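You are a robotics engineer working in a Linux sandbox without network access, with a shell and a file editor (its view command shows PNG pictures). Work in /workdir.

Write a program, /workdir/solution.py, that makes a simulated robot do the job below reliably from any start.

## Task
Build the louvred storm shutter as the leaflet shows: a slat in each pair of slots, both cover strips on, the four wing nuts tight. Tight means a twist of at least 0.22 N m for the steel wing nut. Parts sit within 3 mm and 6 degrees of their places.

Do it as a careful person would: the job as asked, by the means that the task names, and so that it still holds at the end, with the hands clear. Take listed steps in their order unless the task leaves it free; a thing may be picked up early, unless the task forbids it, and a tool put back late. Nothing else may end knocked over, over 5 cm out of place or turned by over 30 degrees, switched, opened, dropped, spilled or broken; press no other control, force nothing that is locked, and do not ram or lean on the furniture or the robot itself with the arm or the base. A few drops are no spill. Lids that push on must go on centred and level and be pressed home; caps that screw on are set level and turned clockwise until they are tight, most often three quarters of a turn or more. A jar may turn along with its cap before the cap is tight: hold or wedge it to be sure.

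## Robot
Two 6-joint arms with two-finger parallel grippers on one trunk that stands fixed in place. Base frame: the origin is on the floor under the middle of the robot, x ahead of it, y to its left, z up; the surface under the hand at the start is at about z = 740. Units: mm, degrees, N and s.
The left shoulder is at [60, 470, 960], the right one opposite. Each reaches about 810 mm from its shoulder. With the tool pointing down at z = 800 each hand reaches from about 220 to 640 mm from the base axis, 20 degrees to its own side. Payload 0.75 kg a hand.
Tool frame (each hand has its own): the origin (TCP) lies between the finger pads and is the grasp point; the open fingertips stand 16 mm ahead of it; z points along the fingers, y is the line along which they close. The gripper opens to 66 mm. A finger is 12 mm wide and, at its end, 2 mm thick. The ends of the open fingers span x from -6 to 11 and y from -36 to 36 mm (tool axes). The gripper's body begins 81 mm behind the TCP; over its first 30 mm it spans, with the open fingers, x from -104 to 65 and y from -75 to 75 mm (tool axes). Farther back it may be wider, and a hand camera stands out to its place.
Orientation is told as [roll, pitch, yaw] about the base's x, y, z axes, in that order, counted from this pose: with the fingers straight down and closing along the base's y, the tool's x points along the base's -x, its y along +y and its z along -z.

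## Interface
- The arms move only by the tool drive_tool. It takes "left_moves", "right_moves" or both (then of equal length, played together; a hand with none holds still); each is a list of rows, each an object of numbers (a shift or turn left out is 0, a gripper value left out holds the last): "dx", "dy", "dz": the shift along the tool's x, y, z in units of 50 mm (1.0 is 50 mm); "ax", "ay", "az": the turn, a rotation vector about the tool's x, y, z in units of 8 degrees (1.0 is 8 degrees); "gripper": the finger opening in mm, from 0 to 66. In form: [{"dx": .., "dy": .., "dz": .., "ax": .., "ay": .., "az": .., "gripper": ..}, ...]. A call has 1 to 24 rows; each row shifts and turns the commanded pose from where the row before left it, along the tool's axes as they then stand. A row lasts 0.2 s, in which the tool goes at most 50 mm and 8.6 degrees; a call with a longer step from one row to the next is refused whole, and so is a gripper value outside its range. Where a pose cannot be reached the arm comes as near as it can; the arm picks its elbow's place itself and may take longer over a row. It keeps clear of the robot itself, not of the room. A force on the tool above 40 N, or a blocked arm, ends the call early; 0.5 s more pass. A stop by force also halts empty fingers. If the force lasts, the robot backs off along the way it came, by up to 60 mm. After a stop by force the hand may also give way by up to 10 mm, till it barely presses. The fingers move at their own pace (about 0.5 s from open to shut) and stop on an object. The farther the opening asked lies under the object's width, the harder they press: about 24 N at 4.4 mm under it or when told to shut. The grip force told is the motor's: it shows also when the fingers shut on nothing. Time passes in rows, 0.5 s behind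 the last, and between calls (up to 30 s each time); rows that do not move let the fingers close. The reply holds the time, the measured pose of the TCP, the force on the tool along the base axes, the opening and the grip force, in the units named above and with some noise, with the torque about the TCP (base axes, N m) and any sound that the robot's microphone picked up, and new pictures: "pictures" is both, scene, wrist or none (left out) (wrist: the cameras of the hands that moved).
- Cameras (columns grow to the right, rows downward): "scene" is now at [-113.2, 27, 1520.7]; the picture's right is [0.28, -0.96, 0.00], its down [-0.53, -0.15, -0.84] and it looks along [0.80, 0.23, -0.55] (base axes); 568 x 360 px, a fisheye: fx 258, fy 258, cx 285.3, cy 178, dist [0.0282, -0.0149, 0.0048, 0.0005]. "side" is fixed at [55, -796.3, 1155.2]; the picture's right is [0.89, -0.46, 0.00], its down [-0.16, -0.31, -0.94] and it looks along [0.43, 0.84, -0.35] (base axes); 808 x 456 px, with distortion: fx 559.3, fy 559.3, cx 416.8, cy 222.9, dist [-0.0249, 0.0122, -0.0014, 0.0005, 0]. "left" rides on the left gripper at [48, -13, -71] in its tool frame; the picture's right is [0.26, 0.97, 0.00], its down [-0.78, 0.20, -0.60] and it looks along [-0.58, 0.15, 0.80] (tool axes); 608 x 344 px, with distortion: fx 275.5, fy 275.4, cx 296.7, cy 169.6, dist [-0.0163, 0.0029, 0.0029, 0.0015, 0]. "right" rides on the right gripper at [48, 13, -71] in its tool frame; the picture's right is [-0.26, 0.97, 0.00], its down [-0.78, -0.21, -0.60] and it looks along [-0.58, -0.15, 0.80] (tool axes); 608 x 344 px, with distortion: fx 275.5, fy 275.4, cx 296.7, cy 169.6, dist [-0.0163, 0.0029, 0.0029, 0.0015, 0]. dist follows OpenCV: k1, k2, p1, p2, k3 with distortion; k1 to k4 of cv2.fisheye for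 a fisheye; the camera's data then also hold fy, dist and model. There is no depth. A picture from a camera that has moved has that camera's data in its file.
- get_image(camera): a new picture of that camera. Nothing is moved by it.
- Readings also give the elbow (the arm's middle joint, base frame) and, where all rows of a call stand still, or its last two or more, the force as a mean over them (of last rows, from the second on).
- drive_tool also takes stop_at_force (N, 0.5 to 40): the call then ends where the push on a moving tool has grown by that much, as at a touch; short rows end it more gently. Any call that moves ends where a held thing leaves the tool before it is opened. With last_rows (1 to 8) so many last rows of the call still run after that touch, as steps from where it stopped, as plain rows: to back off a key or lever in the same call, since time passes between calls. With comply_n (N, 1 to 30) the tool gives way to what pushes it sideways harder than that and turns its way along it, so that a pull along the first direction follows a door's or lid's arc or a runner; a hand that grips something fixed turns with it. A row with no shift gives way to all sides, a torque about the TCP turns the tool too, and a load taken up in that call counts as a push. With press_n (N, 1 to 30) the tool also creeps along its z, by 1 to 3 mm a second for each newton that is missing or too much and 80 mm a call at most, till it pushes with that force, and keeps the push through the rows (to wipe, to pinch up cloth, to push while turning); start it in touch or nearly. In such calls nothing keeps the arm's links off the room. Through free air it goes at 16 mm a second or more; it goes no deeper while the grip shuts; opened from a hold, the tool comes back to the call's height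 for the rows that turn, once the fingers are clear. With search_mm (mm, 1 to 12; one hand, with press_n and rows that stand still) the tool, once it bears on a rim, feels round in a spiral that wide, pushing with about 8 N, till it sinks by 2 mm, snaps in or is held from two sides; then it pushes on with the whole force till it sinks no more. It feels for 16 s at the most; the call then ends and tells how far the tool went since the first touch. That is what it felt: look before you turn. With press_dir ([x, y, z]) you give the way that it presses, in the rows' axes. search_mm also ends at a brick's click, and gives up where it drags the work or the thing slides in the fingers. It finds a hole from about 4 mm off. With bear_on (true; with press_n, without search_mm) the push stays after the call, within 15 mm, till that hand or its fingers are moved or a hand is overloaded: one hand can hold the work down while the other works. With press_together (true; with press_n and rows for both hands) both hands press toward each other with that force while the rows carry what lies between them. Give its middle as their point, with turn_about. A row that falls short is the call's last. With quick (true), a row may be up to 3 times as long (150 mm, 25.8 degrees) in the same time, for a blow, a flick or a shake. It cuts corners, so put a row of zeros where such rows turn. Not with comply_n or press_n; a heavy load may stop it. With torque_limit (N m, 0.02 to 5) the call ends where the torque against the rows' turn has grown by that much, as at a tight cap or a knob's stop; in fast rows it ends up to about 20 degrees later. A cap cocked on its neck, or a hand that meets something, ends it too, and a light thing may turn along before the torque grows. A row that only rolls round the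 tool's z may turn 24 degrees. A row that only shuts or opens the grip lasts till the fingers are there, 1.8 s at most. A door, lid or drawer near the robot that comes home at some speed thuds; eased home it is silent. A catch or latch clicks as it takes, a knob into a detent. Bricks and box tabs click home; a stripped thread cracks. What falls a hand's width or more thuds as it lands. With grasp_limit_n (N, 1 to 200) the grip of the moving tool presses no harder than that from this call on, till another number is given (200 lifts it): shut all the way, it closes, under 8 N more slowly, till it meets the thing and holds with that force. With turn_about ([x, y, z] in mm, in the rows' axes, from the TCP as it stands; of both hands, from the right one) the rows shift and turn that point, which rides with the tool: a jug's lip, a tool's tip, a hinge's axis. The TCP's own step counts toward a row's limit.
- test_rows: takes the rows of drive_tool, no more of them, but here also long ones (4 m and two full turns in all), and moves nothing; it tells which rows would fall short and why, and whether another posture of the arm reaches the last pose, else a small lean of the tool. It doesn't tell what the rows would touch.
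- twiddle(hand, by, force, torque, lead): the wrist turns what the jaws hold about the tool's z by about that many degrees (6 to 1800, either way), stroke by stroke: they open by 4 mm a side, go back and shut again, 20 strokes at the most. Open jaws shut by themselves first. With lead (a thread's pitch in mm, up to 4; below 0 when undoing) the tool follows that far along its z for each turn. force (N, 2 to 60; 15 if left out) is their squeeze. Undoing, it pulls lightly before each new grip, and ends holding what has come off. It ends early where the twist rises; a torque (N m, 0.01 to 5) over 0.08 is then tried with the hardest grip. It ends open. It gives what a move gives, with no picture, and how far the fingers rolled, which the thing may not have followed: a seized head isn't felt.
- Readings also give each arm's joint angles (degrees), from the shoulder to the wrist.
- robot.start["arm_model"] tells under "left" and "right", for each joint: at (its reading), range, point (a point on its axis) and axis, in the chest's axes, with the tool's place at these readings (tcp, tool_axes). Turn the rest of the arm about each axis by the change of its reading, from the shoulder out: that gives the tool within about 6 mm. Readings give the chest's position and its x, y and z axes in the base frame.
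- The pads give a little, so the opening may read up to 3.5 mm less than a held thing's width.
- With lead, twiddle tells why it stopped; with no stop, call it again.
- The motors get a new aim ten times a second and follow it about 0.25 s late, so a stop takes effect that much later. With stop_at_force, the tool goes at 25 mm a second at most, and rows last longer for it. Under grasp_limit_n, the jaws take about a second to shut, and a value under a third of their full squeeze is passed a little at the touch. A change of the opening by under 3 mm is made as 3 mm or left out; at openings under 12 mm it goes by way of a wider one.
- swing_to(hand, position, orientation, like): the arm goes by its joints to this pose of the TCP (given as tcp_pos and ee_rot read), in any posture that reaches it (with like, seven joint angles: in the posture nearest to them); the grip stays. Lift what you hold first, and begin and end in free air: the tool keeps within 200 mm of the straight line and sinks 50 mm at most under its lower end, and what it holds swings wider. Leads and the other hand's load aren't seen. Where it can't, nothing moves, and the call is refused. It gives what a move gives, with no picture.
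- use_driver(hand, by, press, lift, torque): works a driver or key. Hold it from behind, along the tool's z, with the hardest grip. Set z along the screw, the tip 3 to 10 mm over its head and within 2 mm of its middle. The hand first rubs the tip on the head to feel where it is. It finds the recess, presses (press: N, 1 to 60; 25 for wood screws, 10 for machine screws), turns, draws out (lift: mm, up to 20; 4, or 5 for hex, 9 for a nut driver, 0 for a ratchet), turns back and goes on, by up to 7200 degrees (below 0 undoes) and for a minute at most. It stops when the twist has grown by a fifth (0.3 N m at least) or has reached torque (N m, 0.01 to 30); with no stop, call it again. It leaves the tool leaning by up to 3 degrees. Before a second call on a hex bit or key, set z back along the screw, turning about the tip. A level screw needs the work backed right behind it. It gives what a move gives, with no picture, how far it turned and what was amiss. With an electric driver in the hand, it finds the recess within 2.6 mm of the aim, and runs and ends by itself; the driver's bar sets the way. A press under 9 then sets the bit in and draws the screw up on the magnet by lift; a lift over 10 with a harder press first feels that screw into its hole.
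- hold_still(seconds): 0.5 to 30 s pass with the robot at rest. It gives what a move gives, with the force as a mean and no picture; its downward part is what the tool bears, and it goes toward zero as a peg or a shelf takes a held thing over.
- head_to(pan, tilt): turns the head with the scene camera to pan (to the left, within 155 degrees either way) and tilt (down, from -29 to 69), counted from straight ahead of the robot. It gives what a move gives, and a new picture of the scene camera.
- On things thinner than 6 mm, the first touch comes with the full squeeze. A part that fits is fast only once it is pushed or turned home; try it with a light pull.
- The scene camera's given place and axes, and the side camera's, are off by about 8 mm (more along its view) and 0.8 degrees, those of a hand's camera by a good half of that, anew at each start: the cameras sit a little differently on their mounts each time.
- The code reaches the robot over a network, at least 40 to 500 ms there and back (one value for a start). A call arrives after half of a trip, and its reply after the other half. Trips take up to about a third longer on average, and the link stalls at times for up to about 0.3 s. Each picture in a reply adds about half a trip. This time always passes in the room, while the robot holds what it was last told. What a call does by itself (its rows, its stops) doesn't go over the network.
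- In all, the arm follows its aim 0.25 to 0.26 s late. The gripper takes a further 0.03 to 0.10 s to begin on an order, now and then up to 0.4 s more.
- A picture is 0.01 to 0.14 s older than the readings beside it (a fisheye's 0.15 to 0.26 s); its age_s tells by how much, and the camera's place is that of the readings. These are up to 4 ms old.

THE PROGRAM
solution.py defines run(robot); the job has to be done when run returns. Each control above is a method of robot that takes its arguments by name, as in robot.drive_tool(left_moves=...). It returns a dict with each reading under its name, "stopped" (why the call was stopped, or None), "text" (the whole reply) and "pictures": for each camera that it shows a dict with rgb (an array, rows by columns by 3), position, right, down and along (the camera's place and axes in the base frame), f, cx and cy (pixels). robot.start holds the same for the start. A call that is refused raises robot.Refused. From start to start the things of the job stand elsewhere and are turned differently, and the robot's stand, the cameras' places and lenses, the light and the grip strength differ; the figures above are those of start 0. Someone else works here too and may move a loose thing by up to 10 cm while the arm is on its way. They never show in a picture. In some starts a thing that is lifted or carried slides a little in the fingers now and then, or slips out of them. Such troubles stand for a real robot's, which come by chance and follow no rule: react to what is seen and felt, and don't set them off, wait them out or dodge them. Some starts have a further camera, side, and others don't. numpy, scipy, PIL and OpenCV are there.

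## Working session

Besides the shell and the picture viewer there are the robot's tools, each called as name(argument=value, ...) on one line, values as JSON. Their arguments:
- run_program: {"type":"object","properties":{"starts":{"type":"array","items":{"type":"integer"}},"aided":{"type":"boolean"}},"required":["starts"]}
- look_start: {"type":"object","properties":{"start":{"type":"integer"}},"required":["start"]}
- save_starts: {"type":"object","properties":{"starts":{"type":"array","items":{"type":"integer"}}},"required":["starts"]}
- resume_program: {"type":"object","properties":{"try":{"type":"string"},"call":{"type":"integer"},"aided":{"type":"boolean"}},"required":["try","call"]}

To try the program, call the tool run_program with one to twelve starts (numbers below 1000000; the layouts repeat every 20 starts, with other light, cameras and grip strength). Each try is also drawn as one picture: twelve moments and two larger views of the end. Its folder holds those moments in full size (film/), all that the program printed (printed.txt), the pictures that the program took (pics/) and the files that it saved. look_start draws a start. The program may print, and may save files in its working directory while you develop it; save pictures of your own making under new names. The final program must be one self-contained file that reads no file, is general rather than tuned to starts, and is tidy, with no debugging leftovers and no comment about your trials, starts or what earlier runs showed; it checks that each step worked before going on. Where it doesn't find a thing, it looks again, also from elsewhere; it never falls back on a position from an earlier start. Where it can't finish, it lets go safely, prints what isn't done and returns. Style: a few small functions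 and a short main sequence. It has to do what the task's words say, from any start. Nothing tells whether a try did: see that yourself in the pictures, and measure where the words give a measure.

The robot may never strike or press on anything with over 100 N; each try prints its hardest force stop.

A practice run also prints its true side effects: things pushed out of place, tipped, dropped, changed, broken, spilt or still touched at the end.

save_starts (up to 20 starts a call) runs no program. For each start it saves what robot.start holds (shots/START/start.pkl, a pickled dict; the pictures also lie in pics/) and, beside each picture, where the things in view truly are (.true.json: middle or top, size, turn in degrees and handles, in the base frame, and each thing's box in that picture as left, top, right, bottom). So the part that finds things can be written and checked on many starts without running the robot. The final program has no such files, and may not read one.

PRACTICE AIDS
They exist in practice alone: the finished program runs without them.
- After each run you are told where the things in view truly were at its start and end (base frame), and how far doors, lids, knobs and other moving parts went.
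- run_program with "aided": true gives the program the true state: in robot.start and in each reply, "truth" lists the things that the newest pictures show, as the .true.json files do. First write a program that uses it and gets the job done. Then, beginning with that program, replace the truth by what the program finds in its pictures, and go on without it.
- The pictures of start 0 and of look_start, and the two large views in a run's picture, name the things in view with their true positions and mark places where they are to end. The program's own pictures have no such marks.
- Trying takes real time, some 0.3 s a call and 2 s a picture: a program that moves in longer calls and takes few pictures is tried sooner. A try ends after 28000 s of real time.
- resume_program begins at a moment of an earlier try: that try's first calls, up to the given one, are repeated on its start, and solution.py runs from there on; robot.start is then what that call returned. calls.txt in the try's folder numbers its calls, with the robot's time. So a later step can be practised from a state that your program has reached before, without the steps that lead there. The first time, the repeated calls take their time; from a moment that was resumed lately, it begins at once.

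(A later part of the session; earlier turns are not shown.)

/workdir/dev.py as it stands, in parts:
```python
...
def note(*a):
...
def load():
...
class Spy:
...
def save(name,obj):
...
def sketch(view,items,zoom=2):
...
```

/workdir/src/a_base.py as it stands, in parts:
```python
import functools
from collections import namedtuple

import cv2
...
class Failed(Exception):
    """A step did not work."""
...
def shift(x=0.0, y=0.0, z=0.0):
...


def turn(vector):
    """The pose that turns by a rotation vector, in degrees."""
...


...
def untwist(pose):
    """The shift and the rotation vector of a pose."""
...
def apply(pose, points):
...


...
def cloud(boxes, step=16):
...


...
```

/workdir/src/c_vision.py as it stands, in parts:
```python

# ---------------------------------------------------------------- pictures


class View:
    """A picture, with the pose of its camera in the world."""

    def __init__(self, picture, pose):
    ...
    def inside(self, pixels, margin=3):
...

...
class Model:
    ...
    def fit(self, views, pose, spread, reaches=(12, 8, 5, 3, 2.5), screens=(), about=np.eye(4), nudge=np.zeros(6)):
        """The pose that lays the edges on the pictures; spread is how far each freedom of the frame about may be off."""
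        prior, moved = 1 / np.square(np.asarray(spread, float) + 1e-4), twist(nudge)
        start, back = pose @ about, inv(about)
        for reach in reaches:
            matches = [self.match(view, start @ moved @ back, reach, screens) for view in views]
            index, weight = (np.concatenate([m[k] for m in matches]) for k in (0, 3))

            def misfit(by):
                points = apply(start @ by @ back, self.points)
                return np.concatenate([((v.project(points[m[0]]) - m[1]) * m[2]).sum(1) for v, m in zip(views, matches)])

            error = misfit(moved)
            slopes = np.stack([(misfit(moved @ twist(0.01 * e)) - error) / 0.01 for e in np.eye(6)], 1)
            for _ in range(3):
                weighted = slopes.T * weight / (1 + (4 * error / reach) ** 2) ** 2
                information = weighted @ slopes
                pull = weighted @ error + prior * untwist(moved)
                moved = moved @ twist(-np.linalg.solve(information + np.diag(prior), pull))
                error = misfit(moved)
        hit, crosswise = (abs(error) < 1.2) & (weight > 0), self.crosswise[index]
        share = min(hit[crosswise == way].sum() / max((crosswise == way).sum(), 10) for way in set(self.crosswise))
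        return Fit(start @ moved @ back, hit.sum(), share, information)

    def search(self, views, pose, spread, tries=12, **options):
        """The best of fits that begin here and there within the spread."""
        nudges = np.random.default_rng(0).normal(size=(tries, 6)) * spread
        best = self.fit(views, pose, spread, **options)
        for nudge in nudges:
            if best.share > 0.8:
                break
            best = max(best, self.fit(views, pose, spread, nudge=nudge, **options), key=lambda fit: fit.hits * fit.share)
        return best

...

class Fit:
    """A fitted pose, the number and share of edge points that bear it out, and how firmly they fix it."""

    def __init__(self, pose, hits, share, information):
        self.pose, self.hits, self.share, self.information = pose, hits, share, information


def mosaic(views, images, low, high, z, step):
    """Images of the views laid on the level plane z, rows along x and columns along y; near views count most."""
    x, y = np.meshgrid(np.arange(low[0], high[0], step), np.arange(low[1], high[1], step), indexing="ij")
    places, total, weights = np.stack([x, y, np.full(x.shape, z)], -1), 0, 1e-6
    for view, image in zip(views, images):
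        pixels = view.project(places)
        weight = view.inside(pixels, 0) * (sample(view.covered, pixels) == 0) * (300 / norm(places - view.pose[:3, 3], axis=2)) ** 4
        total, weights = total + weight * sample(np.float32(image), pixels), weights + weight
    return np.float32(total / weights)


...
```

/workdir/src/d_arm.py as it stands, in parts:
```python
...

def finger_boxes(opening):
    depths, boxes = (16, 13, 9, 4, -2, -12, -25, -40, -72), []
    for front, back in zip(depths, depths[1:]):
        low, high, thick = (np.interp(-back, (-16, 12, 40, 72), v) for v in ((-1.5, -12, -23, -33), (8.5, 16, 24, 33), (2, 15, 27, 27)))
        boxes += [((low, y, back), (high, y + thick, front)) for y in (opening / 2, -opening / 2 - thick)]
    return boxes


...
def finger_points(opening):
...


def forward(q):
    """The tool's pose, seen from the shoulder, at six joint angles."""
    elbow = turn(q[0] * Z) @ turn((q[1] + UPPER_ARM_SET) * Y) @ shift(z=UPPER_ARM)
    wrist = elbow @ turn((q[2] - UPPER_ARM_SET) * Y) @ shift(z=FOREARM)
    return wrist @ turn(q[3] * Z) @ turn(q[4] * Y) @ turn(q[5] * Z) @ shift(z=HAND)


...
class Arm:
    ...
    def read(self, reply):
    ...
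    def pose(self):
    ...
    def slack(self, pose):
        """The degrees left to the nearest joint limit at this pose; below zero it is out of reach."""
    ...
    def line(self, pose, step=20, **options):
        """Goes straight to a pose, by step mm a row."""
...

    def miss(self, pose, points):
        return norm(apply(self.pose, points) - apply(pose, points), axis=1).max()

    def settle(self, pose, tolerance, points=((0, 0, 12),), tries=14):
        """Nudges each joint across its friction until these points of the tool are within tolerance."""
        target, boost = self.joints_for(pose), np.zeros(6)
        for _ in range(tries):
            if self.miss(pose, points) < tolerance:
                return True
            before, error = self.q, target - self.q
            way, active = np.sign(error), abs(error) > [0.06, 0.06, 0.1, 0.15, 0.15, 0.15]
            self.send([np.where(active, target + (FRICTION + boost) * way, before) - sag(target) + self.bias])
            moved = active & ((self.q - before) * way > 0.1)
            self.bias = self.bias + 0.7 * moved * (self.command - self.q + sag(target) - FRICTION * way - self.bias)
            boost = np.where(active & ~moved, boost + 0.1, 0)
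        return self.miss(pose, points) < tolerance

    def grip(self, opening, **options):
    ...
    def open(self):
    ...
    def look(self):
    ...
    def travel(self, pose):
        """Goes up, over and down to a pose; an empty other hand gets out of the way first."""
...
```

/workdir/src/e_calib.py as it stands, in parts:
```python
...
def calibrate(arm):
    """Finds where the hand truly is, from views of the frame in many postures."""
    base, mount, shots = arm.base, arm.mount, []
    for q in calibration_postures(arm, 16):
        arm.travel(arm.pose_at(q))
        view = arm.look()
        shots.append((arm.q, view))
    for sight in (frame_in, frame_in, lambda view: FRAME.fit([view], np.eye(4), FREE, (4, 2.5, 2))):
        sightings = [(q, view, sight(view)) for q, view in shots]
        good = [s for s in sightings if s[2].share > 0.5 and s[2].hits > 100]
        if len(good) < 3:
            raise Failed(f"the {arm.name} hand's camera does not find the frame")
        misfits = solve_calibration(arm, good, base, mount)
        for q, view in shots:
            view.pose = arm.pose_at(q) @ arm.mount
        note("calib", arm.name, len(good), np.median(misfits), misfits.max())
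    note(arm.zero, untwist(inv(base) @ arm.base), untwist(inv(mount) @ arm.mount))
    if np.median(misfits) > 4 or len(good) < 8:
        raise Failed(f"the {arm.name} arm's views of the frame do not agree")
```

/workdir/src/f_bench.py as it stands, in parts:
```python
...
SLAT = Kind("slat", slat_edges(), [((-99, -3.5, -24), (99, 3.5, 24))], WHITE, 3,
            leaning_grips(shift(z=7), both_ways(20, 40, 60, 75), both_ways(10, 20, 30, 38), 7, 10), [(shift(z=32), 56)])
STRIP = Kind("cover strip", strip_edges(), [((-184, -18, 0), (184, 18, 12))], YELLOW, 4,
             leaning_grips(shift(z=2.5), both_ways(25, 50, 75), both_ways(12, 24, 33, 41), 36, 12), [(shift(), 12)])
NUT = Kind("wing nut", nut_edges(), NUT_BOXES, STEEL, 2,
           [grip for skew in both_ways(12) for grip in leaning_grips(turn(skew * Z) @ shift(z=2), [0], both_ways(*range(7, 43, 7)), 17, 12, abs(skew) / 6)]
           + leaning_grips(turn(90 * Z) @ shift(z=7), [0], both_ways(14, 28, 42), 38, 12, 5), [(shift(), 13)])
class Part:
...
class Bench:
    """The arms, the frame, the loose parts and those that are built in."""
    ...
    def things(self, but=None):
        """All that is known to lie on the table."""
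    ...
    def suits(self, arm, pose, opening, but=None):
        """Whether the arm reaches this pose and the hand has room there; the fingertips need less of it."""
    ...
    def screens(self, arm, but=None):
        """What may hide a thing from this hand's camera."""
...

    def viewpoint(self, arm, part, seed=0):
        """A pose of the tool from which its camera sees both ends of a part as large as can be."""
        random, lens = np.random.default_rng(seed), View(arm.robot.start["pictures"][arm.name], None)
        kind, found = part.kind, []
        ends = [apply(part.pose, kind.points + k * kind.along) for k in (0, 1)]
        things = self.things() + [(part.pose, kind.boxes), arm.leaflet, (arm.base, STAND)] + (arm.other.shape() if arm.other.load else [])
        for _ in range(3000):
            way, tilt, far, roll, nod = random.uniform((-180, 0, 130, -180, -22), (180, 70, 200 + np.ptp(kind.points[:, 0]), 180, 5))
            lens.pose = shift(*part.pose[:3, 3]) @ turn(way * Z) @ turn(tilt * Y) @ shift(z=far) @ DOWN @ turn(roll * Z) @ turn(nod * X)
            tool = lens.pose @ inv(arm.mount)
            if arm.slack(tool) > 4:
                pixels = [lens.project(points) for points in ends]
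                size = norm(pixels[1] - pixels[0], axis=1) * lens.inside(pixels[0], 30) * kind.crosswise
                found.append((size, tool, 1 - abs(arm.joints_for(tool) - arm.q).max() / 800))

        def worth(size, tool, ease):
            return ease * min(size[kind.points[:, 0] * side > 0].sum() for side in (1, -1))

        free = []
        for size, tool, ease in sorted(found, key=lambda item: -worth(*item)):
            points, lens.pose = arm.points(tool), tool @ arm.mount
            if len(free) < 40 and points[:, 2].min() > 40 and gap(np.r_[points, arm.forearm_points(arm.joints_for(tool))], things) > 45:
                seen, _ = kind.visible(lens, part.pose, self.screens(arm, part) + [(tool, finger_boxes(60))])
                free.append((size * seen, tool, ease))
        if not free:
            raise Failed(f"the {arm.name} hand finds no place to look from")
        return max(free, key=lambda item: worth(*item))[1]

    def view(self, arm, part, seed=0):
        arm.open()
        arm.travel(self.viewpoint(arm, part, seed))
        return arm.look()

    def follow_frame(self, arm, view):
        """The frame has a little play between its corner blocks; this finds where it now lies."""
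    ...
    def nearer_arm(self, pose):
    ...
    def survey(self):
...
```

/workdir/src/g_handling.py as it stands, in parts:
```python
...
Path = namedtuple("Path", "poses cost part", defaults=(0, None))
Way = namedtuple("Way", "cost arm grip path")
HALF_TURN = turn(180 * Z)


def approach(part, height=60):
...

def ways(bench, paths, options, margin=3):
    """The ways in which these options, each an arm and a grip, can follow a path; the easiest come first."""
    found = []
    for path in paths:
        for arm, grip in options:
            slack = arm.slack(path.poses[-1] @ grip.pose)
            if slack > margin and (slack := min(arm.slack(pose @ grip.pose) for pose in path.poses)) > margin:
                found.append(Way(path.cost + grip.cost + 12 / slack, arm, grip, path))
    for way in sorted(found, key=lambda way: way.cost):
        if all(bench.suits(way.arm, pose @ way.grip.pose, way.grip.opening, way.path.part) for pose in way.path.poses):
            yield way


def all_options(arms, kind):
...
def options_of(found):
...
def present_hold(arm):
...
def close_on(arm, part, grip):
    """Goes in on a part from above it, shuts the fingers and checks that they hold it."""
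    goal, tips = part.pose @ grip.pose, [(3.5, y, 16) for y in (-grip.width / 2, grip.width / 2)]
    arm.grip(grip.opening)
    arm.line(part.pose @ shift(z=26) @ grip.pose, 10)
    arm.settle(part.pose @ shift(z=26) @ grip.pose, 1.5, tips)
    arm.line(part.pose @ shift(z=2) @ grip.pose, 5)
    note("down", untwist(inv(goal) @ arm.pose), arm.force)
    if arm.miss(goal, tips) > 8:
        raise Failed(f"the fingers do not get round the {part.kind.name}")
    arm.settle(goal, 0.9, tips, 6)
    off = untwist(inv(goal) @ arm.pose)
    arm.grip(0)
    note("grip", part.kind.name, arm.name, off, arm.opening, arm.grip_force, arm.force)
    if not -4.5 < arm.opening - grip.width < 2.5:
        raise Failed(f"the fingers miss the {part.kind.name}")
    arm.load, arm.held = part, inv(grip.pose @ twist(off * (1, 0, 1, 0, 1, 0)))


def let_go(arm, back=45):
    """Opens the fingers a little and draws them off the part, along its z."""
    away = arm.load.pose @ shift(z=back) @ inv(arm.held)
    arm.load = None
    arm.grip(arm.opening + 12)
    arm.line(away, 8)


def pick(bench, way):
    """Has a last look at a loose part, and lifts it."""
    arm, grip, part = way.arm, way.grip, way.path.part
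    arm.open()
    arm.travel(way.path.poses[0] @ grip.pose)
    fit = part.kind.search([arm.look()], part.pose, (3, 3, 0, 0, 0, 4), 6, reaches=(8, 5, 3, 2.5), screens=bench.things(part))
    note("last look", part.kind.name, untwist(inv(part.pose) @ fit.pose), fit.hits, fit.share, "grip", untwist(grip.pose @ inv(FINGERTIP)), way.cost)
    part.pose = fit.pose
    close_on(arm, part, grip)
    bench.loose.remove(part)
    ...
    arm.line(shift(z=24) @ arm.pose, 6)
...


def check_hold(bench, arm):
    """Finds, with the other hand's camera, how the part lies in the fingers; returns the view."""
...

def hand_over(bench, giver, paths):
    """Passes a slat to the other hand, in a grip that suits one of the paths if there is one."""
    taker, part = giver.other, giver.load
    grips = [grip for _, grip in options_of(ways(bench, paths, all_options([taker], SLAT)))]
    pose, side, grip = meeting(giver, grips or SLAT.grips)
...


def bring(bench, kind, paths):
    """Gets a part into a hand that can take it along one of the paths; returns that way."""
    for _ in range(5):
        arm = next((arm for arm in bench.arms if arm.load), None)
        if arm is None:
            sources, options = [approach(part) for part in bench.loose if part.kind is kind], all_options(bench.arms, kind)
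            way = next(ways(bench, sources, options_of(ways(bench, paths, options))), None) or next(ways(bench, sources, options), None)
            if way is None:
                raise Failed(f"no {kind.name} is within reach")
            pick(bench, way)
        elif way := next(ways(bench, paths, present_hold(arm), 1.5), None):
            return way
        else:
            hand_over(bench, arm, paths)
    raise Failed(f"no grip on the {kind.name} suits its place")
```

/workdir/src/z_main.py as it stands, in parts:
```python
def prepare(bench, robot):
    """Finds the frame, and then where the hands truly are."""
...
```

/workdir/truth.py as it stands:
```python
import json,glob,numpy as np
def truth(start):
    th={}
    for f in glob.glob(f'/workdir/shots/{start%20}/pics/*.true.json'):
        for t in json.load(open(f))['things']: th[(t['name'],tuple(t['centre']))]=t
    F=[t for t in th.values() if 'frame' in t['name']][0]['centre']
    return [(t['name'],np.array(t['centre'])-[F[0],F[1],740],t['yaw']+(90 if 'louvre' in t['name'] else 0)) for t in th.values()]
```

View /workdir/v/a.png

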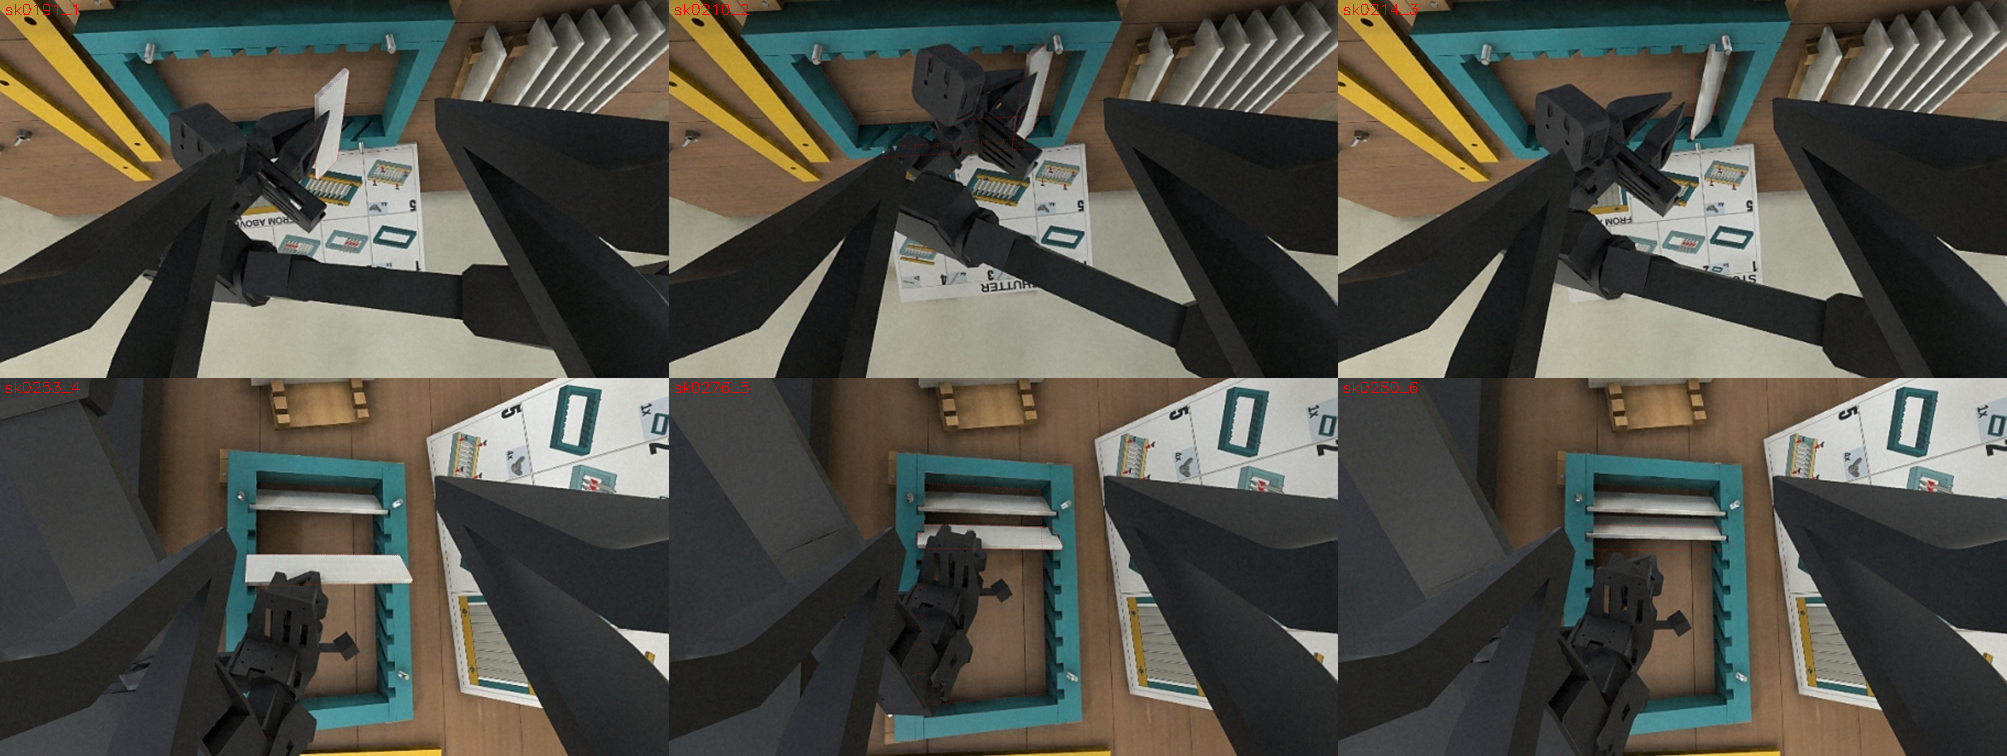

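```bash
cd /workdir && export OMP_NUM_THREADS=1 OPENBLAS_NUM_THREADS=1 && python - <<'E'
s=open('src/c_vision.py').read()
s=s.replace("return Fit(start @ moved @ back, hit.sum(), share, information)","return Fit(start @ moved @ back, hit.sum(), share, hit.sum() / max(len(hit), 20), information)")
a=s.index("class Fit:"); b=s.index("def mosaic")
s=s[:a]+s[b:]
s=s.replace('''# ---------------------------------------------------------------- pictures

''','''# ---------------------------------------------------------------- pictures

# A fitted pose; how many edge points bear it out, their share along the part's worse axis and in all; how firmly they fix it.
Fit = namedtuple("Fit", "pose hits share overall information")

''')
s=s.replace("key=lambda fit: fit.hits * fit.share)","key=lambda fit: fit.hits * (fit.share + 0.2))")
open('src/c_vision.py','w').write(s)

s=open('src/f_bench.py').read()
s=s.replace("def viewpoint(self, arm, part, seed=0):","def viewpoint(self, arm, part, seed, slant):").replace("(180, 70, 200 +","(180, slant, 200 +")
s=s.replace("lens.inside(pixels[0], 30) * kind.crosswise","lens.inside(pixels[0], 30) * (kind.crosswise + 0.05)")
s=s.replace('''    def view(self, arm, part, seed=0):
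        arm.open()
        arm.travel(self.viewpoint(arm, part, seed))''','''    def view(self, arm, part, seed=0, slant=70):
        arm.open()
        arm.travel(self.viewpoint(arm, part, seed, slant))''')
open('src/f_bench.py','w').write(s)

s=open('src/d_arm.py').read()
s=s.replace('''    def miss(self, pose, points):
        return norm(apply(self.pose, points) - apply(pose, points), axis=1).max()

    def settle(self, pose, tolerance, points=((0, 0, 12),), tries=14):
        """Nudges each joint across its friction until these points of the tool are within tolerance."""
''','''    def miss(self, pose, points, ahead=np.zeros(3)):
        """How far these points of the tool are from where they would be at a pose; the way ahead counts less."""
        errors = apply(self.pose, points) - apply(pose, points)
        return norm(errors - 0.7 * np.outer(errors @ ahead, ahead), axis=1).max()

    def settle(self, pose, tolerance, points=((0, 0, 12),), ahead=np.zeros(3), tries=14):
        """Nudges each joint across its friction until these points of the tool are within tolerance."""
''').replace("self.miss(pose, points) < tolerance","self.miss(pose, points, ahead) < tolerance")
open('src/d_arm.py','w').write(s)

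s=open('src/g_handling.py').read()
s=s.replace("arm.settle(goal, 0.9, tips, 6)","arm.settle(goal, 0.9, tips, tries=6)").replace("grip.pose, 1.5, tips)","grip.pose, 1.5, tips, part.pose[:3, 2])")
s=s.replace('''    fit = part.kind.search([arm.look()], part.pose, (3, 3, 0, 0, 0, 4), 6, reaches=(8, 5, 3, 2.5), screens=bench.things(part))
''','''    view = arm.look()
    fit = part.kind.fit([view], part.pose, (2, 2, 0, 0, 0, 3), (7, 4, 3, 2.5), bench.things(part))
    sketch(view, [(part.kind, fit.pose)])
''').replace('fit.hits, fit.share, "grip"','fit.hits, fit.overall, "grip"')
a=s.index("def bring(")
s=s[:a]+'''def put_down(bench, arm, paths):
    """Lays a part where a hand can take it again in a grip that suits one of the paths."""
    part, wanted = arm.load, options_of(ways(bench, paths, all_options(bench.arms, arm.load.kind)))
    layings = ways(bench, [approach(Part(part.kind, pose), 40) for pose in RELAYS[part.kind]], present_hold(arm))
    plans = [(way.cost + then.cost, way) for way in layings for then in itertools.islice(ways(bench, [way.path], wanted), 1)]
    if not plans:
        raise Failed(f"there is no place to lay the {part.kind.name} for another grip")
    above, place = (bench.frame @ pose for pose in min(plans, key=lambda plan: plan[0])[1].path.poses)
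    arm.travel(above @ inv(arm.held))
    check_hold(bench, arm)
    steady(arm, place @ shift(z=6), 1.5)
    arm.line(place @ shift(z=-1) @ inv(arm.held), 3)
    note("laid", untwist(inv(place) @ part.pose), arm.force)
    let_go(arm)
    part.pose[2] = place[2]
    bench.loose.append(part)


'''+s[a:]
s=s.replace('''        else:
            hand_over(bench, arm, paths)
''','''        elif kind is SLAT:
            hand_over(bench, arm, paths)
        else:
            put_down(bench, arm, paths)
''')
s=s.replace('''HALF_TURN = turn(180 * Z)
''','''RELAYS = {STRIP: [shift(x, 0, FRAME_TOP) @ turn(yaw * Z) for x in (-55, -20, 15) for yaw in (90, -90)],
          NUT: [shift(-108, y, STRIP_TOP) @ turn(yaw * Z) for y in (-40, 0, 40) for yaw in range(0, 360, 20)]}
''')
s=s.replace('''def let_go(''','''def steady(arm, pose, tolerance):
    """Takes the held part straight to a pose, and settles it there."""
    ends = arm.load.kind.cloud[[arm.load.kind.cloud[:, 0].argmin(), arm.load.kind.cloud[:, 0].argmax()]]
    arm.line(pose @ inv(arm.held), 8)
    return arm.settle(pose @ inv(arm.held), tolerance, apply(arm.held, ends), pose[:3, 2])


def let_go(''')
s+='''

def line_up(bench, kind, paths):
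    """Brings a part to the start of one of the paths, with its lie in the fingers measured; returns the arm and the path's end."""
    for _ in range(3):
        way = bring(bench, kind, paths)
        arm = way.arm
        arm.travel(way.path.poses[0] @ inv(arm.held))
        arm.settle(way.path.poses[0] @ inv(arm.held), 4)
        bench.follow_frame(arm.other, check_hold(bench, arm))
        if any(ways(bench, [way.path], present_hold(arm), 1)):
            return arm, bench.frame @ way.path.poses[-1]
    raise Failed(f"the {kind.name} keeps sliding in the fingers")
'''
open('src/g_handling.py','w').write(s)
s=open('src/a_base.py').read()
s=s.replace("import functools\n","import functools\nimport itertools\n")
open('src/a_base.py','w').write(s)
E
cat > src/h_steps.py <<'E'


# ---------------------------------------------------------------- the steps


def feel_in(arm, mouth, way, depth, sweeps):
    """Leans the held part into an opening, and rubs it to and fro where it is held back; True once it is in."""
    for aside in [np.zeros(3), *sweeps]:
        arm.line(shift(*(way * (depth + 4))) @ mouth @ shift(*aside) @ inv(arm.held), 2.5)
        note("feel", untwist(inv(mouth) @ arm.load.pose), arm.force)
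        if (arm.load.pose - mouth)[:3, 3] @ way > depth:
            return True
    arm.line(shift(*(-10 * way)) @ mouth @ inv(arm.held), 6)
    return False


def is_seated(bench, part, spread, slant):
    """Whether a part shows within 2.5 mm of its place in the frame."""
    placed = Part(part.kind, bench.frame @ part.pose)
    for seed in range(2):
        arm = bench.nearer_arm(placed.pose)
        view = bench.view(arm, placed, seed, slant)
        bench.follow_frame(arm, view)
        fit = part.kind.fit([view], bench.frame @ part.pose, spread, (6, 4, 2.5, 2), bench.screens(arm, part))
        off = norm(apply(fit.pose, part.kind.cloud) - apply(bench.frame @ part.pose, part.kind.cloud), axis=1).max()
        note("seated", part.kind.name, untwist(inv(bench.frame @ part.pose) @ fit.pose), off, fit.hits, fit.overall)
        sketch(view, [(part.kind, fit.pose)])
        if fit.overall > 0.5 and off < 2.5:
            return True
    return False


def fit_slat(bench, slot):
    seat = shift(0, slot, 23.3) @ turn(45 * X)
    paths = [Path([seat @ shift(0, -0.4, back) @ turn(flip * Z) for back in (95, 25)]) for flip in (0, 180)]
    arm, end = line_up(bench, SLAT, paths)
    ok = steady(arm, end @ shift(z=35), 0.7)
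    note("mouth", ok, untwist(inv(end) @ arm.load.pose))
    if not feel_in(arm, end @ shift(z=35), -end[:3, 2], 14, [k * X for k in (0, 2, -2, 4, -4, 0)]):
        raise Failed("the slat does not enter its slots")
    arm.line(end @ inv(arm.held), 4)
    note("in", untwist(inv(end) @ arm.load.pose), arm.force)
    let_go(arm)
    bench.built.append(Part(SLAT, seat))
    if not is_seated(bench, bench.built[-1], (0.3, 0.3, 3, 0.3, 1, 0.1), 25):
        note("NOT SEATED")


def fit_strip(bench, x):
    paths = [Path([shift(x, 0, z) @ turn(-roll * Y) @ turn(yaw * Z) for z in (STUD_TOP + 20, STUD_TOP - 5)], roll)
             for roll in (0, 6, 12, 17, 22) for yaw in (90, -90)]
    arm, end = line_up(bench, STRIP, paths)
    ok = steady(arm, shift(z=8) @ end, 0.6)
    note("mouth", ok, untwist(inv(end) @ arm.load.pose), untwist(end))
    if not feel_in(arm, shift(z=8) @ end, -Z, 6, [turn(angle * Z)[:3, 0] * (1.5 + angle / 240) for angle in range(0, 720, 60)]):
        raise Failed("the cover strip does not go onto its studs")
    if end[2, 2] > 0.999:
        arm.line(shift(z=FRAME_TOP - end[2, 3]) @ end @ inv(arm.held), 4)
    note("in", untwist(inv(end) @ arm.load.pose), arm.force)
    let_go(arm)
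    bench.built.append(Part(STRIP, shift(x, 0, FRAME_TOP) @ turn(90 * Z)))
    if not is_seated(bench, bench.built[-1], (1, 1, 3, 3, 1, 0.3), 70):
        note("NOT SEATED")
E
cat > solution.py <<'E'
import sys,pickle; sys.path.insert(0,'/workdir')
import dev; from dev import note,sketch
c=dev.load(); from core import *
def run(robot):
    robot=dev.Spy(robot,0); b=Bench(robot)
    prepare(b,robot); b.survey()
    note('found',[sum(p.kind is k for p in b.loose) for k in (SLAT,STRIP,NUT)])
    dev.save('surveyed',b)
    for i,slot in enumerate(SLOTS):
        fit_slat(b,slot); dev.save(f'slat{i}',b)
    for i,x in enumerate((108,-108)):
        fit_strip(b,x); dev.save(f'strip{i}',b)
E
cat > t22.py <<'E'
# offline: which ways exist in each layout
import dev,pickle,sys,time,json,glob; c=dev.load(); from core import *
from truth import truth
def bench_for(st):
    class R: start=pickle.load(open(f'shots/{st}/start.pkl','rb'))
    b=Bench(R); T=truth(st)
    F=[t for f in glob.glob(f'shots/{st}/pics/*.true.json') for t in json.load(open(f))['things'] if 'frame' in t['name']][0]['centre']
    for a in b.arms: a.base=shift(-F[0],-F[1],-740)@a.shoulder; a.q=a.rest_posture
    for n,p,yaw in T:
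        k=SLAT if 'louvre' in n else STRIP if 'strip' in n else NUT if 'nut' in n else None
        if k: b.loose.append(Part(k,shift(p[0],p[1])@turn(yaw*Z)@k.rests[0][0]))
    return b,F
def plan(b,kind,paths):
    opts=all_options(b.arms,kind); src=[approach(p) for p in b.loose if p.kind is kind]
    pl=list(ways(b,paths,opts))
    if not pl: return 'NONE',None
    w=next(ways(b,src,options_of(pl)),None)
    if w:
        p=[x for x in pl if x.arm is w.arm and x.grip is w.grip][0]
        return f'{w.arm.name[0]}{p.cost:.0f}/{pl[0].arm.name[0]}{pl[0].cost:.0f}'+(f'r{p.path.cost}' if p.path.cost else ''),w.path.part
    w=next(ways(b,src,opts),None)
    if not w: return 'NOPICK',None
    return f'{w.arm.name[0]}{w.cost:.0f}>{pl[0].arm.name[0]}{pl[0].cost:.0f}'+(f'r{pl[0].path.cost}' if pl[0].path.cost else ''),w.path.part
if __name__=='__main__':
  for st in range(20):
    b,F=bench_for(st); out=[]; t=time.time()
    for slot in SLOTS:
        seat = shift(0, slot, 23.3) @ turn(45 * X)
        s,p=plan(b,SLAT,[Path([seat @ shift(0, -0.4, back) @ turn(flip * Z) for back in (95, 25)]) for flip in (0, 180)]); out.append(s)
        if p: b.loose.remove(p)
        b.built.append(Part(SLAT,seat))
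    for x in (108,-108):
        s,p=plan(b,STRIP,[Path([shift(x, 0, z) @ turn(-roll * Y) @ turn(yaw * Z) for z in (STUD_TOP + 20, STUD_TOP - 5)], roll) for roll in (0, 6, 12, 17, 22) for yaw in (90, -90)]); out.append('| '+s)
        if p: b.loose.remove(p)
    print(st,F[:2],' '.join(out),f'{time.time()-t:.0f}s',flush=True)
E
python t22.py
```

```text
0 [490.0, 100.0] NOPICK NOPICK NOPICK NOPICK NOPICK NOPICK NOPICK NONE | r0>l5 | r15/l0r12 53s
1 [440.0, 100.0] l3/l2 NOPICK NOPICK NOPICK NOPICK NOPICK NOPICK NONE | r30/l2r22 | r15/l0r12 46s
2 [540.0, -50.0] l0>r4 NOPICK NOPICK NOPICK NOPICK NOPICK NOPICK NONE | r28/r21r22 | r1/r1 28s
3 [440.0, 50.0] l1>r3 l1>r2 l1>r1 l1>r1 NOPICK NOPICK NOPICK NONE | r28/l4r22 | r1/l0 19s
4 [390.0, 50.0] l5/r2 l6/r1 NOPICK NOPICK NOPICK NOPICK NOPICK NONE | r25/l2r22 | r1/l0 35s
5 [440.0, -50.0] l0>r1 l1>r1 NOPICK NOPICK NOPICK NOPICK NOPICK NONE | r19/r4r17 | r0/r0 41s
6 [490.0, -100.0] NOPICK NOPICK NOPICK NOPICK NOPICK NOPICK NOPICK NONE | r23/r5r22 | r1/r0 35s
7 [440.0, -100.0] l0>r1 l0>r1 l0>r1 l0>r0 l0>r0 l0>r0 l1>r0 NONE | r8/r2r6 | r0/r0 19s
8 [440.0, -50.0] NOPICK NOPICK NOPICK NOPICK NOPICK NOPICK NOPICK NONE | r19/r4r17 | r0/r0 62s
9 [490.0, 100.0] NOPICK NOPICK NOPICK NOPICK NOPICK NOPICK NOPICK NONE | r1>l5 | r15/l0r12 35s
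10 [490.0, 50.0] l0>l6 l0>r3 l0>r3 l0>r1 NOPICK NOPICK NOPICK NONE | r29/l7r22 | r13/l0r12 24s
11 [490.0, -50.0] l0>r2 l1>r1 NOPICK NOPICK NOPICK NOPICK NOPICK NONE | r25/r7r22 | r1/r0 36s
12 [440.0, 0.0] NOPICK NOPICK NOPICK NOPICK NOPICK NOPICK NOPICK NONE | r24/l5r22 | r1/l1 62s
13 [440.0, -50.0] l0>r1 l0>r1 l1>r1 l1>r1 NOPICK NOPICK NOPICK NONE | r19/r4r17 | r0/r0 25s
14 [490.0, 50.0] l0>l6 l0>r3 NOPICK NOPICK NOPICK NOPICK NOPICK NONE | r25/l7r17 | r13/l0r12 25s
Still running in the background as job /tmp/bash_jobs.1000/9ad27f897855 (pid 2550).
```

```bash
cd /workdir && kill -- -$(cat /tmp/bash_jobs.1000/9ad27f897855/pid) 2>/dev/null; export OMP_NUM_THREADS=1 OPENBLAS_NUM_THREADS=1 && python - <<'E'
s=open('truth.py').read()
s=s.replace("th[(t['name'],tuple(t['centre']))]=t","""
            if all(u['name']!=t['name'] or np.linalg.norm(np.subtract(u['centre'],t['centre']))>8 for u in th.values()): th[(t['name'],tuple(t['centre']))]=t""")
open('truth.py','w').write(s)
E
python - <<'E'
import sys; sys.path.insert(0,'/workdir')
from t22 import *
b,F=bench_for(0); print([(p.kind.name[0],untwist(p.pose)[[0,1,5]].round().tolist()) for p in b.loose])
p=[p for p in b.loose if p.kind is SLAT][3]; a=b.left
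for g in SLAT.grips[:3]:
    T=p.pose@g.pose; print(a.slack(T),gap(apply(T,finger_points(17)),b.things(p)),gap(apply(T,BODY_POINTS),b.things(p)))
for back in (25,30,35,40):
    T=shift(0,-126,23.3)@turn(45*X)@shift(0,-.4,back)@SLAT.grips[0].pose
    print(back,[round(gap(apply(T,finger_points(o)),b.things()),1) for o in (7,13,17)],gap(apply(T,BODY_POINTS),b.things()))
E
```

```text
[('s', [-44.0, 422.0, 30.0]), ('s', [-30.0, 399.0, 30.0]), ('s', [-17.0, 375.0, 30.0]), ('s', [-3.0, 352.0, 30.0]), ('s', [10.0, 328.0, 30.0]), ('s', [23.0, 305.0, 30.0]), ('s', [37.0, 281.0, 30.0]), ('s', [50.0, 258.0, 30.0]), ('c', [-10.0, -253.0, -4.0]), ('c', [-5.0, -320.0, 0.0]), ('w', [65.0, -391.0, -10.0]), ('w', [15.0, -511.0, 129.0]), ('w', [-170.0, -439.0, 15.0]), ('w', [-176.0, -374.0, 142.0])]
33.51022580320415 1.0 64.99999999999999
24.667115795066678 1.0 64.99999999999999
35.71884334020955 1.0 64.99999999999999
25 [np.float64(0.0), np.float64(0.0), np.float64(0.0)] 42.12985565973348
30 [np.float64(1.2), np.float64(0.0), np.float64(0.0)] 45.66538956566622
35 [np.float64(4.5), np.float64(2.4), np.float64(1.0)] 49.20092347159896
40 [np.float64(8.1), np.float64(6.0), np.float64(4.5)] 52.77254327957041
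```

```bash
cd /workdir && export OMP_NUM_THREADS=1 OPENBLAS_NUM_THREADS=1 && python - <<'E'
s=open('src/d_arm.py').read()
a=s.index("def finger_boxes"); b=s.index("def forward")
s=s[:a]+'''def finger_boxes(opening, solid=True):
    """The tapering fingers as a stack of boxes, or as the cross-sections at which these begin."""
    depths, boxes = (16, 16, 12, 8, 4, 0, -5, -12, -25, -40, -72), []
    for front, back in zip(depths, depths[1:]):
        low, high, thick = (np.interp(-back, (-16, 12, 40, 72), v) for v in ((-1.5, -12, -23, -33), (8.5, 16, 24, 33), (2, 15, 27, 27)))
        boxes += [((low, y, back), (high, y + thick, front if solid else back)) for y in (opening / 2, -opening / 2 - thick)]
    return boxes


@functools.lru_cache(None)
def finger_points(opening):
    return cloud(finger_boxes(opening, False), 12)


'''+s[b:]
open('src/d_arm.py','w').write(s)
s=open('src/g_handling.py').read()
s=s.replace('''def ways(bench, paths, options, margin=3):''','''def ways(bench, paths, options, margin=3, limit=np.inf):''')
s=s.replace('''        if all(bench.suits(way.arm, pose @ way.grip.pose, way.grip.opening, way.path.part) for pose in way.path.poses):
            yield way
''','''        if way.cost < limit and all(bench.suits(way.arm, pose @ way.grip.pose, way.grip.opening, way.path.part) for pose in way.path.poses):
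            limit = min(limit, way.cost + 4)
            yield way
''')
s=s.replace('''"""The ways in which these options, each an arm and a grip, can follow a path; the easiest come first."""''','''"""The easier ways in which these options, each an arm and a grip, can follow a path; the easiest comes first."""''')
a=s.index("def bring("); b=s.index("def line_up")
s=s[:a]+'''def bring(bench, kind, paths):
    """Gets a part into a hand that can take it along one of the paths; returns that way."""
    good = list(ways(bench, paths, all_options(bench.arms, kind)))
    if not good:
        raise Failed(f"no hand reaches the place of the {kind.name}")
    for _ in range(6):
        arm = next((arm for arm in bench.arms if arm.load), None)
        if arm is None:
            sources = [approach(part) for part in bench.loose if part.kind is kind]
            way = next(ways(bench, sources, options_of(good)), None) or next(ways(bench, sources, all_options(bench.arms, kind)), None)
            if way is None:
                raise Failed(f"no {kind.name} is within reach")
            pick(bench, way)
        elif way := next(ways(bench, paths, present_hold(arm), 1.5, good[0].cost + 6), None):
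            return way
        elif kind is SLAT:
            hand_over(bench, arm, options_of(good))
        else:
            put_down(bench, arm, options_of(good))
    raise Failed(f"no grip on the {kind.name} suits its place")


'''+s[b:]
s=s.replace('''def hand_over(bench, giver, paths):
    """Passes a slat to the other hand, in a grip that suits one of the paths if there is one."""''','''def hand_over(bench, giver, wanted):
    """Passes a slat to the other hand, in one of the wanted grips if that hand has any."""''')
s=s.replace("grips = [grip for _, grip in options_of(ways(bench, paths, all_options([taker], SLAT)))]","grips = [grip for arm, grip in wanted if arm is taker]")
s=s.replace('''def put_down(bench, arm, paths):
    """Lays a part where a hand can take it again in a grip that suits one of the paths."""
    part, wanted = arm.load, options_of(ways(bench, paths, all_options(bench.arms, arm.load.kind)))
''','''def put_down(bench, arm, wanted):
    """Lays a part where a hand can take it again in one of the wanted grips."""
    part = arm.load
''')
s=s.replace("present_hold(arm))\n    plans","present_hold(arm), 1.5)\n    plans")
s=s.replace("arm.grip(arm.opening + 12)","arm.grip(arm.opening + 10)")
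open('src/g_handling.py','w').write(s)
s=open('src/h_steps.py').read()
s=s.replace('''def fit_slat(bench, slot):
    seat = shift(0, slot, 23.3) @ turn(45 * X)
    paths = [Path([seat @ shift(0, -0.4, back) @ turn(flip * Z) for back in (95, 25)]) for flip in (0, 180)]
    arm, end = line_up(bench, SLAT, paths)
    ok = steady(arm, end @ shift(z=35), 0.7)
    note("mouth", ok, untwist(inv(end) @ arm.load.pose))
    if not feel_in(arm, end @ shift(z=35), -end[:3, 2], 14,''','''def slat_paths(seat):
    """The slat is let go short of its seat, where the fingers still have room, and slides home."""
    return [Path([seat @ shift(0, -0.4, back) @ turn(flip * Z) for back in (95, 60, short)], short - 25) for short in (25, 29, 33) for flip in (0, 180)]


def strip_paths(x):
    """A strip that the arm cannot reach when level is rolled towards the robot."""
    return [Path([shift(x, 0, STUD_TOP + z) @ turn(-roll * Y) @ turn(yaw * Z) for z in (20, 3, -5)], roll) for roll in (0, 6, 12, 17, 22) for yaw in (90, -90)]


def fit_slat(bench, slot):
    seat = shift(0, slot, 23.3) @ turn(45 * X)
    arm, mouth, end = line_up(bench, SLAT, slat_paths(seat))
    ok = steady(arm, mouth, 0.7)
    note("mouth", ok, untwist(inv(mouth) @ arm.load.pose))
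    if not feel_in(arm, mouth, -end[:3, 2], 14,''')
s=s.replace('''    paths = [Path([shift(x, 0, z) @ turn(-roll * Y) @ turn(yaw * Z) for z in (STUD_TOP + 20, STUD_TOP - 5)], roll)
             for roll in (0, 6, 12, 17, 22) for yaw in (90, -90)]
    arm, end = line_up(bench, STRIP, paths)
    ok = steady(arm, shift(z=8) @ end, 0.6)
    note("mouth", ok, untwist(inv(end) @ arm.load.pose), untwist(end))
    if not feel_in(arm, shift(z=8) @ end,''','''    arm, mouth, end = line_up(bench, STRIP, strip_paths(x))
    ok = steady(arm, mouth, 0.6)
    note("mouth", ok, untwist(inv(mouth) @ arm.load.pose), untwist(end))
    if not feel_in(arm, mouth,''')
open('src/h_steps.py','w').write(s)
s=open('src/g_handling.py').read()
s=s.replace("return arm, bench.frame @ way.path.poses[-1]","return arm, *(bench.frame @ pose for pose in way.path.poses[1:])").replace("returns the arm and the path's end.","returns the arm and the poses ahead.")
open('src/g_handling.py','w').write(s)
s=open('t22.py').read()
s=s.replace("[Path([seat @ shift(0, -0.4, back) @ turn(flip * Z) for back in (95, 25)]) for flip in (0, 180)]","slat_paths(seat)")
s=s.replace("[Path([shift(x, 0, z) @ turn(-roll * Y) @ turn(yaw * Z) for z in (STUD_TOP + 20, STUD_TOP - 5)], roll) for roll in (0, 6, 12, 17, 22) for yaw in (90, -90)]","strip_paths(x)")
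s=s.replace("for st in range(20):","for st in map(int,sys.argv[1:]):")
open('t22.py','w').write(s)
E
(python t22.py {0..9} > /tmp/a.txt & python t22.py {10..19} > /tmp/b.txt; wait; cat /tmp/a.txt /tmp/b.txt)
```

```text
0 [490.0, 100.0] l5/l3 l4/l4 l0>r4 l0>r3 l0>r2 l0>r1 l0>r1 NONE | r0>l5 | r4/l0 8s
1 [440.0, 100.0] l3/l2 l5/l3 l5/r2 l0>r1 l0>r1 l0>r1 l0>r1 NONE | r0>l2 | r2/l0 10s
2 [540.0, -50.0] l0>r4 l0>r2 l0>r1 l0>r1 l0>r1 l0>r1 l0>r1 NONE | r25/r21r17 | r1/r1 11s
3 [440.0, 50.0] l5/r3 l0>r2 l1>r1 l1>r1 l1>r1 l1>r1 l1>r1 NONE | r0>l4 | r1/l0 11s
4 [390.0, 50.0] l3/r2 l4/r1 l0>r1 l1>r1 l1>r1 l1>r1 l1>r1 NONE | r5/l2 | r1/l0 12s
5 [440.0, -50.0] l0>r1 l0>r1 l0>r1 l0>r1 l0>r0 l0>r0 l0>r0 NONE | r4/r4 | r0/r0 15s
6 [490.0, -100.0] l1>r1 l1>r1 l1>r1 l1>r0 l1>r0 l1>r0 l1>r0 NONE | r6/r5 | r1/r0 14s
7 [440.0, -100.0] l0>r1 l0>r1 l0>r1 l0>r0 l0>r0 l0>r0 l1>r0 NONE | r2/r2 | r0/r0 15s
8 [440.0, -50.0] l0>r1 l0>r1 l0>r1 l0>r1 l0>r0 l0>r0 l1>r0 NONE | r4/r4 | r0/r0 14s
9 [490.0, 100.0] l5/l3 l4/l4 l0>r4 l0>r3 l0>r2 l0>r1 l0>r1 NONE | r1>l5 | r4/l0 8s
10 [490.0, 50.0] l6/l6 l0>r3 l0>r3 l0>r1 l0>r1 l0>r1 l0>r1 NONE | r0>l7 | r3/l0 9s
11 [490.0, -50.0] l0>r2 l0>r1 l0>r1 l0>r1 l0>r1 l0>r0 l1>r0 NONE | r7/r7 | r1/r0 11s
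12 [440.0, 0.0] l0>r1 l0>r1 l0>r1 l0>r1 l0>r1 l0>r0 l0>r0 NONE | r6/l5 | r1/l1 13s
13 [440.0, -50.0] l0>r1 l0>r1 l0>r1 l0>r1 l1>r0 l1>r0 l1>r0 NONE | r4/r4 | r0/r0 14s
14 [490.0, 50.0] l6/l6 l0>r3 l0>r3 l0>r1 l0>r1 l0>r1 l0>r1 NONE | r0>l7 | r2/l0 10s
15 [390.0, -50.0] l1>r1 l1>r1 l1>r1 l1>r1 l1>r1 l1>r1 l1>r0 NONE | r2/r2 | r0/r0 15s
16 [390.0, -50.0] l0>r1 l0>r1 l0>r1 l0>r1 l0>r1 l0>r1 l0>r0 NONE | r2/r2 | r0/r0 15s
17 [390.0, 100.0] l1/l1 l2/l2 l4/r1 l0>r1 l0>r1 l1>r1 l1>r1 NONE | r0>l1 | r2/l0 11s
18 [390.0, -50.0] l0>r1 l0>r1 l0>r1 l1>r1 l1>r1 l1>r1 l1>r0 NONE | r2/r2 | r0/r0 15s
19 [540.0, 50.0] l16/l16r8 l0>r6 l0>r4 l0>r3 l0>r2 l0>r1 l0>r1 NONE | r1>l21r12 | r3/l1 8s
```

```bash
cd /workdir && export OMP_NUM_THREADS=1 OPENBLAS_NUM_THREADS=1 && sed -i 's/for short in (25, 29, 33)/for short in (25, 30, 35)/' src/h_steps.py && python t22.py 0 15
```

```text
0 [490.0, 100.0] l5/l3 l4/l4 l0>r4 l0>r3 l0>r2 l0>r1 l0>r1 l0>r11r10 | r0>l5 | r4/l0 8s
15 [390.0, -50.0] l1>r1 l1>r1 l1>r1 l1>r1 l1>r1 l1>r1 l1>r0 l1>r10r10 | r2/r2 | r0/r0 14s
```

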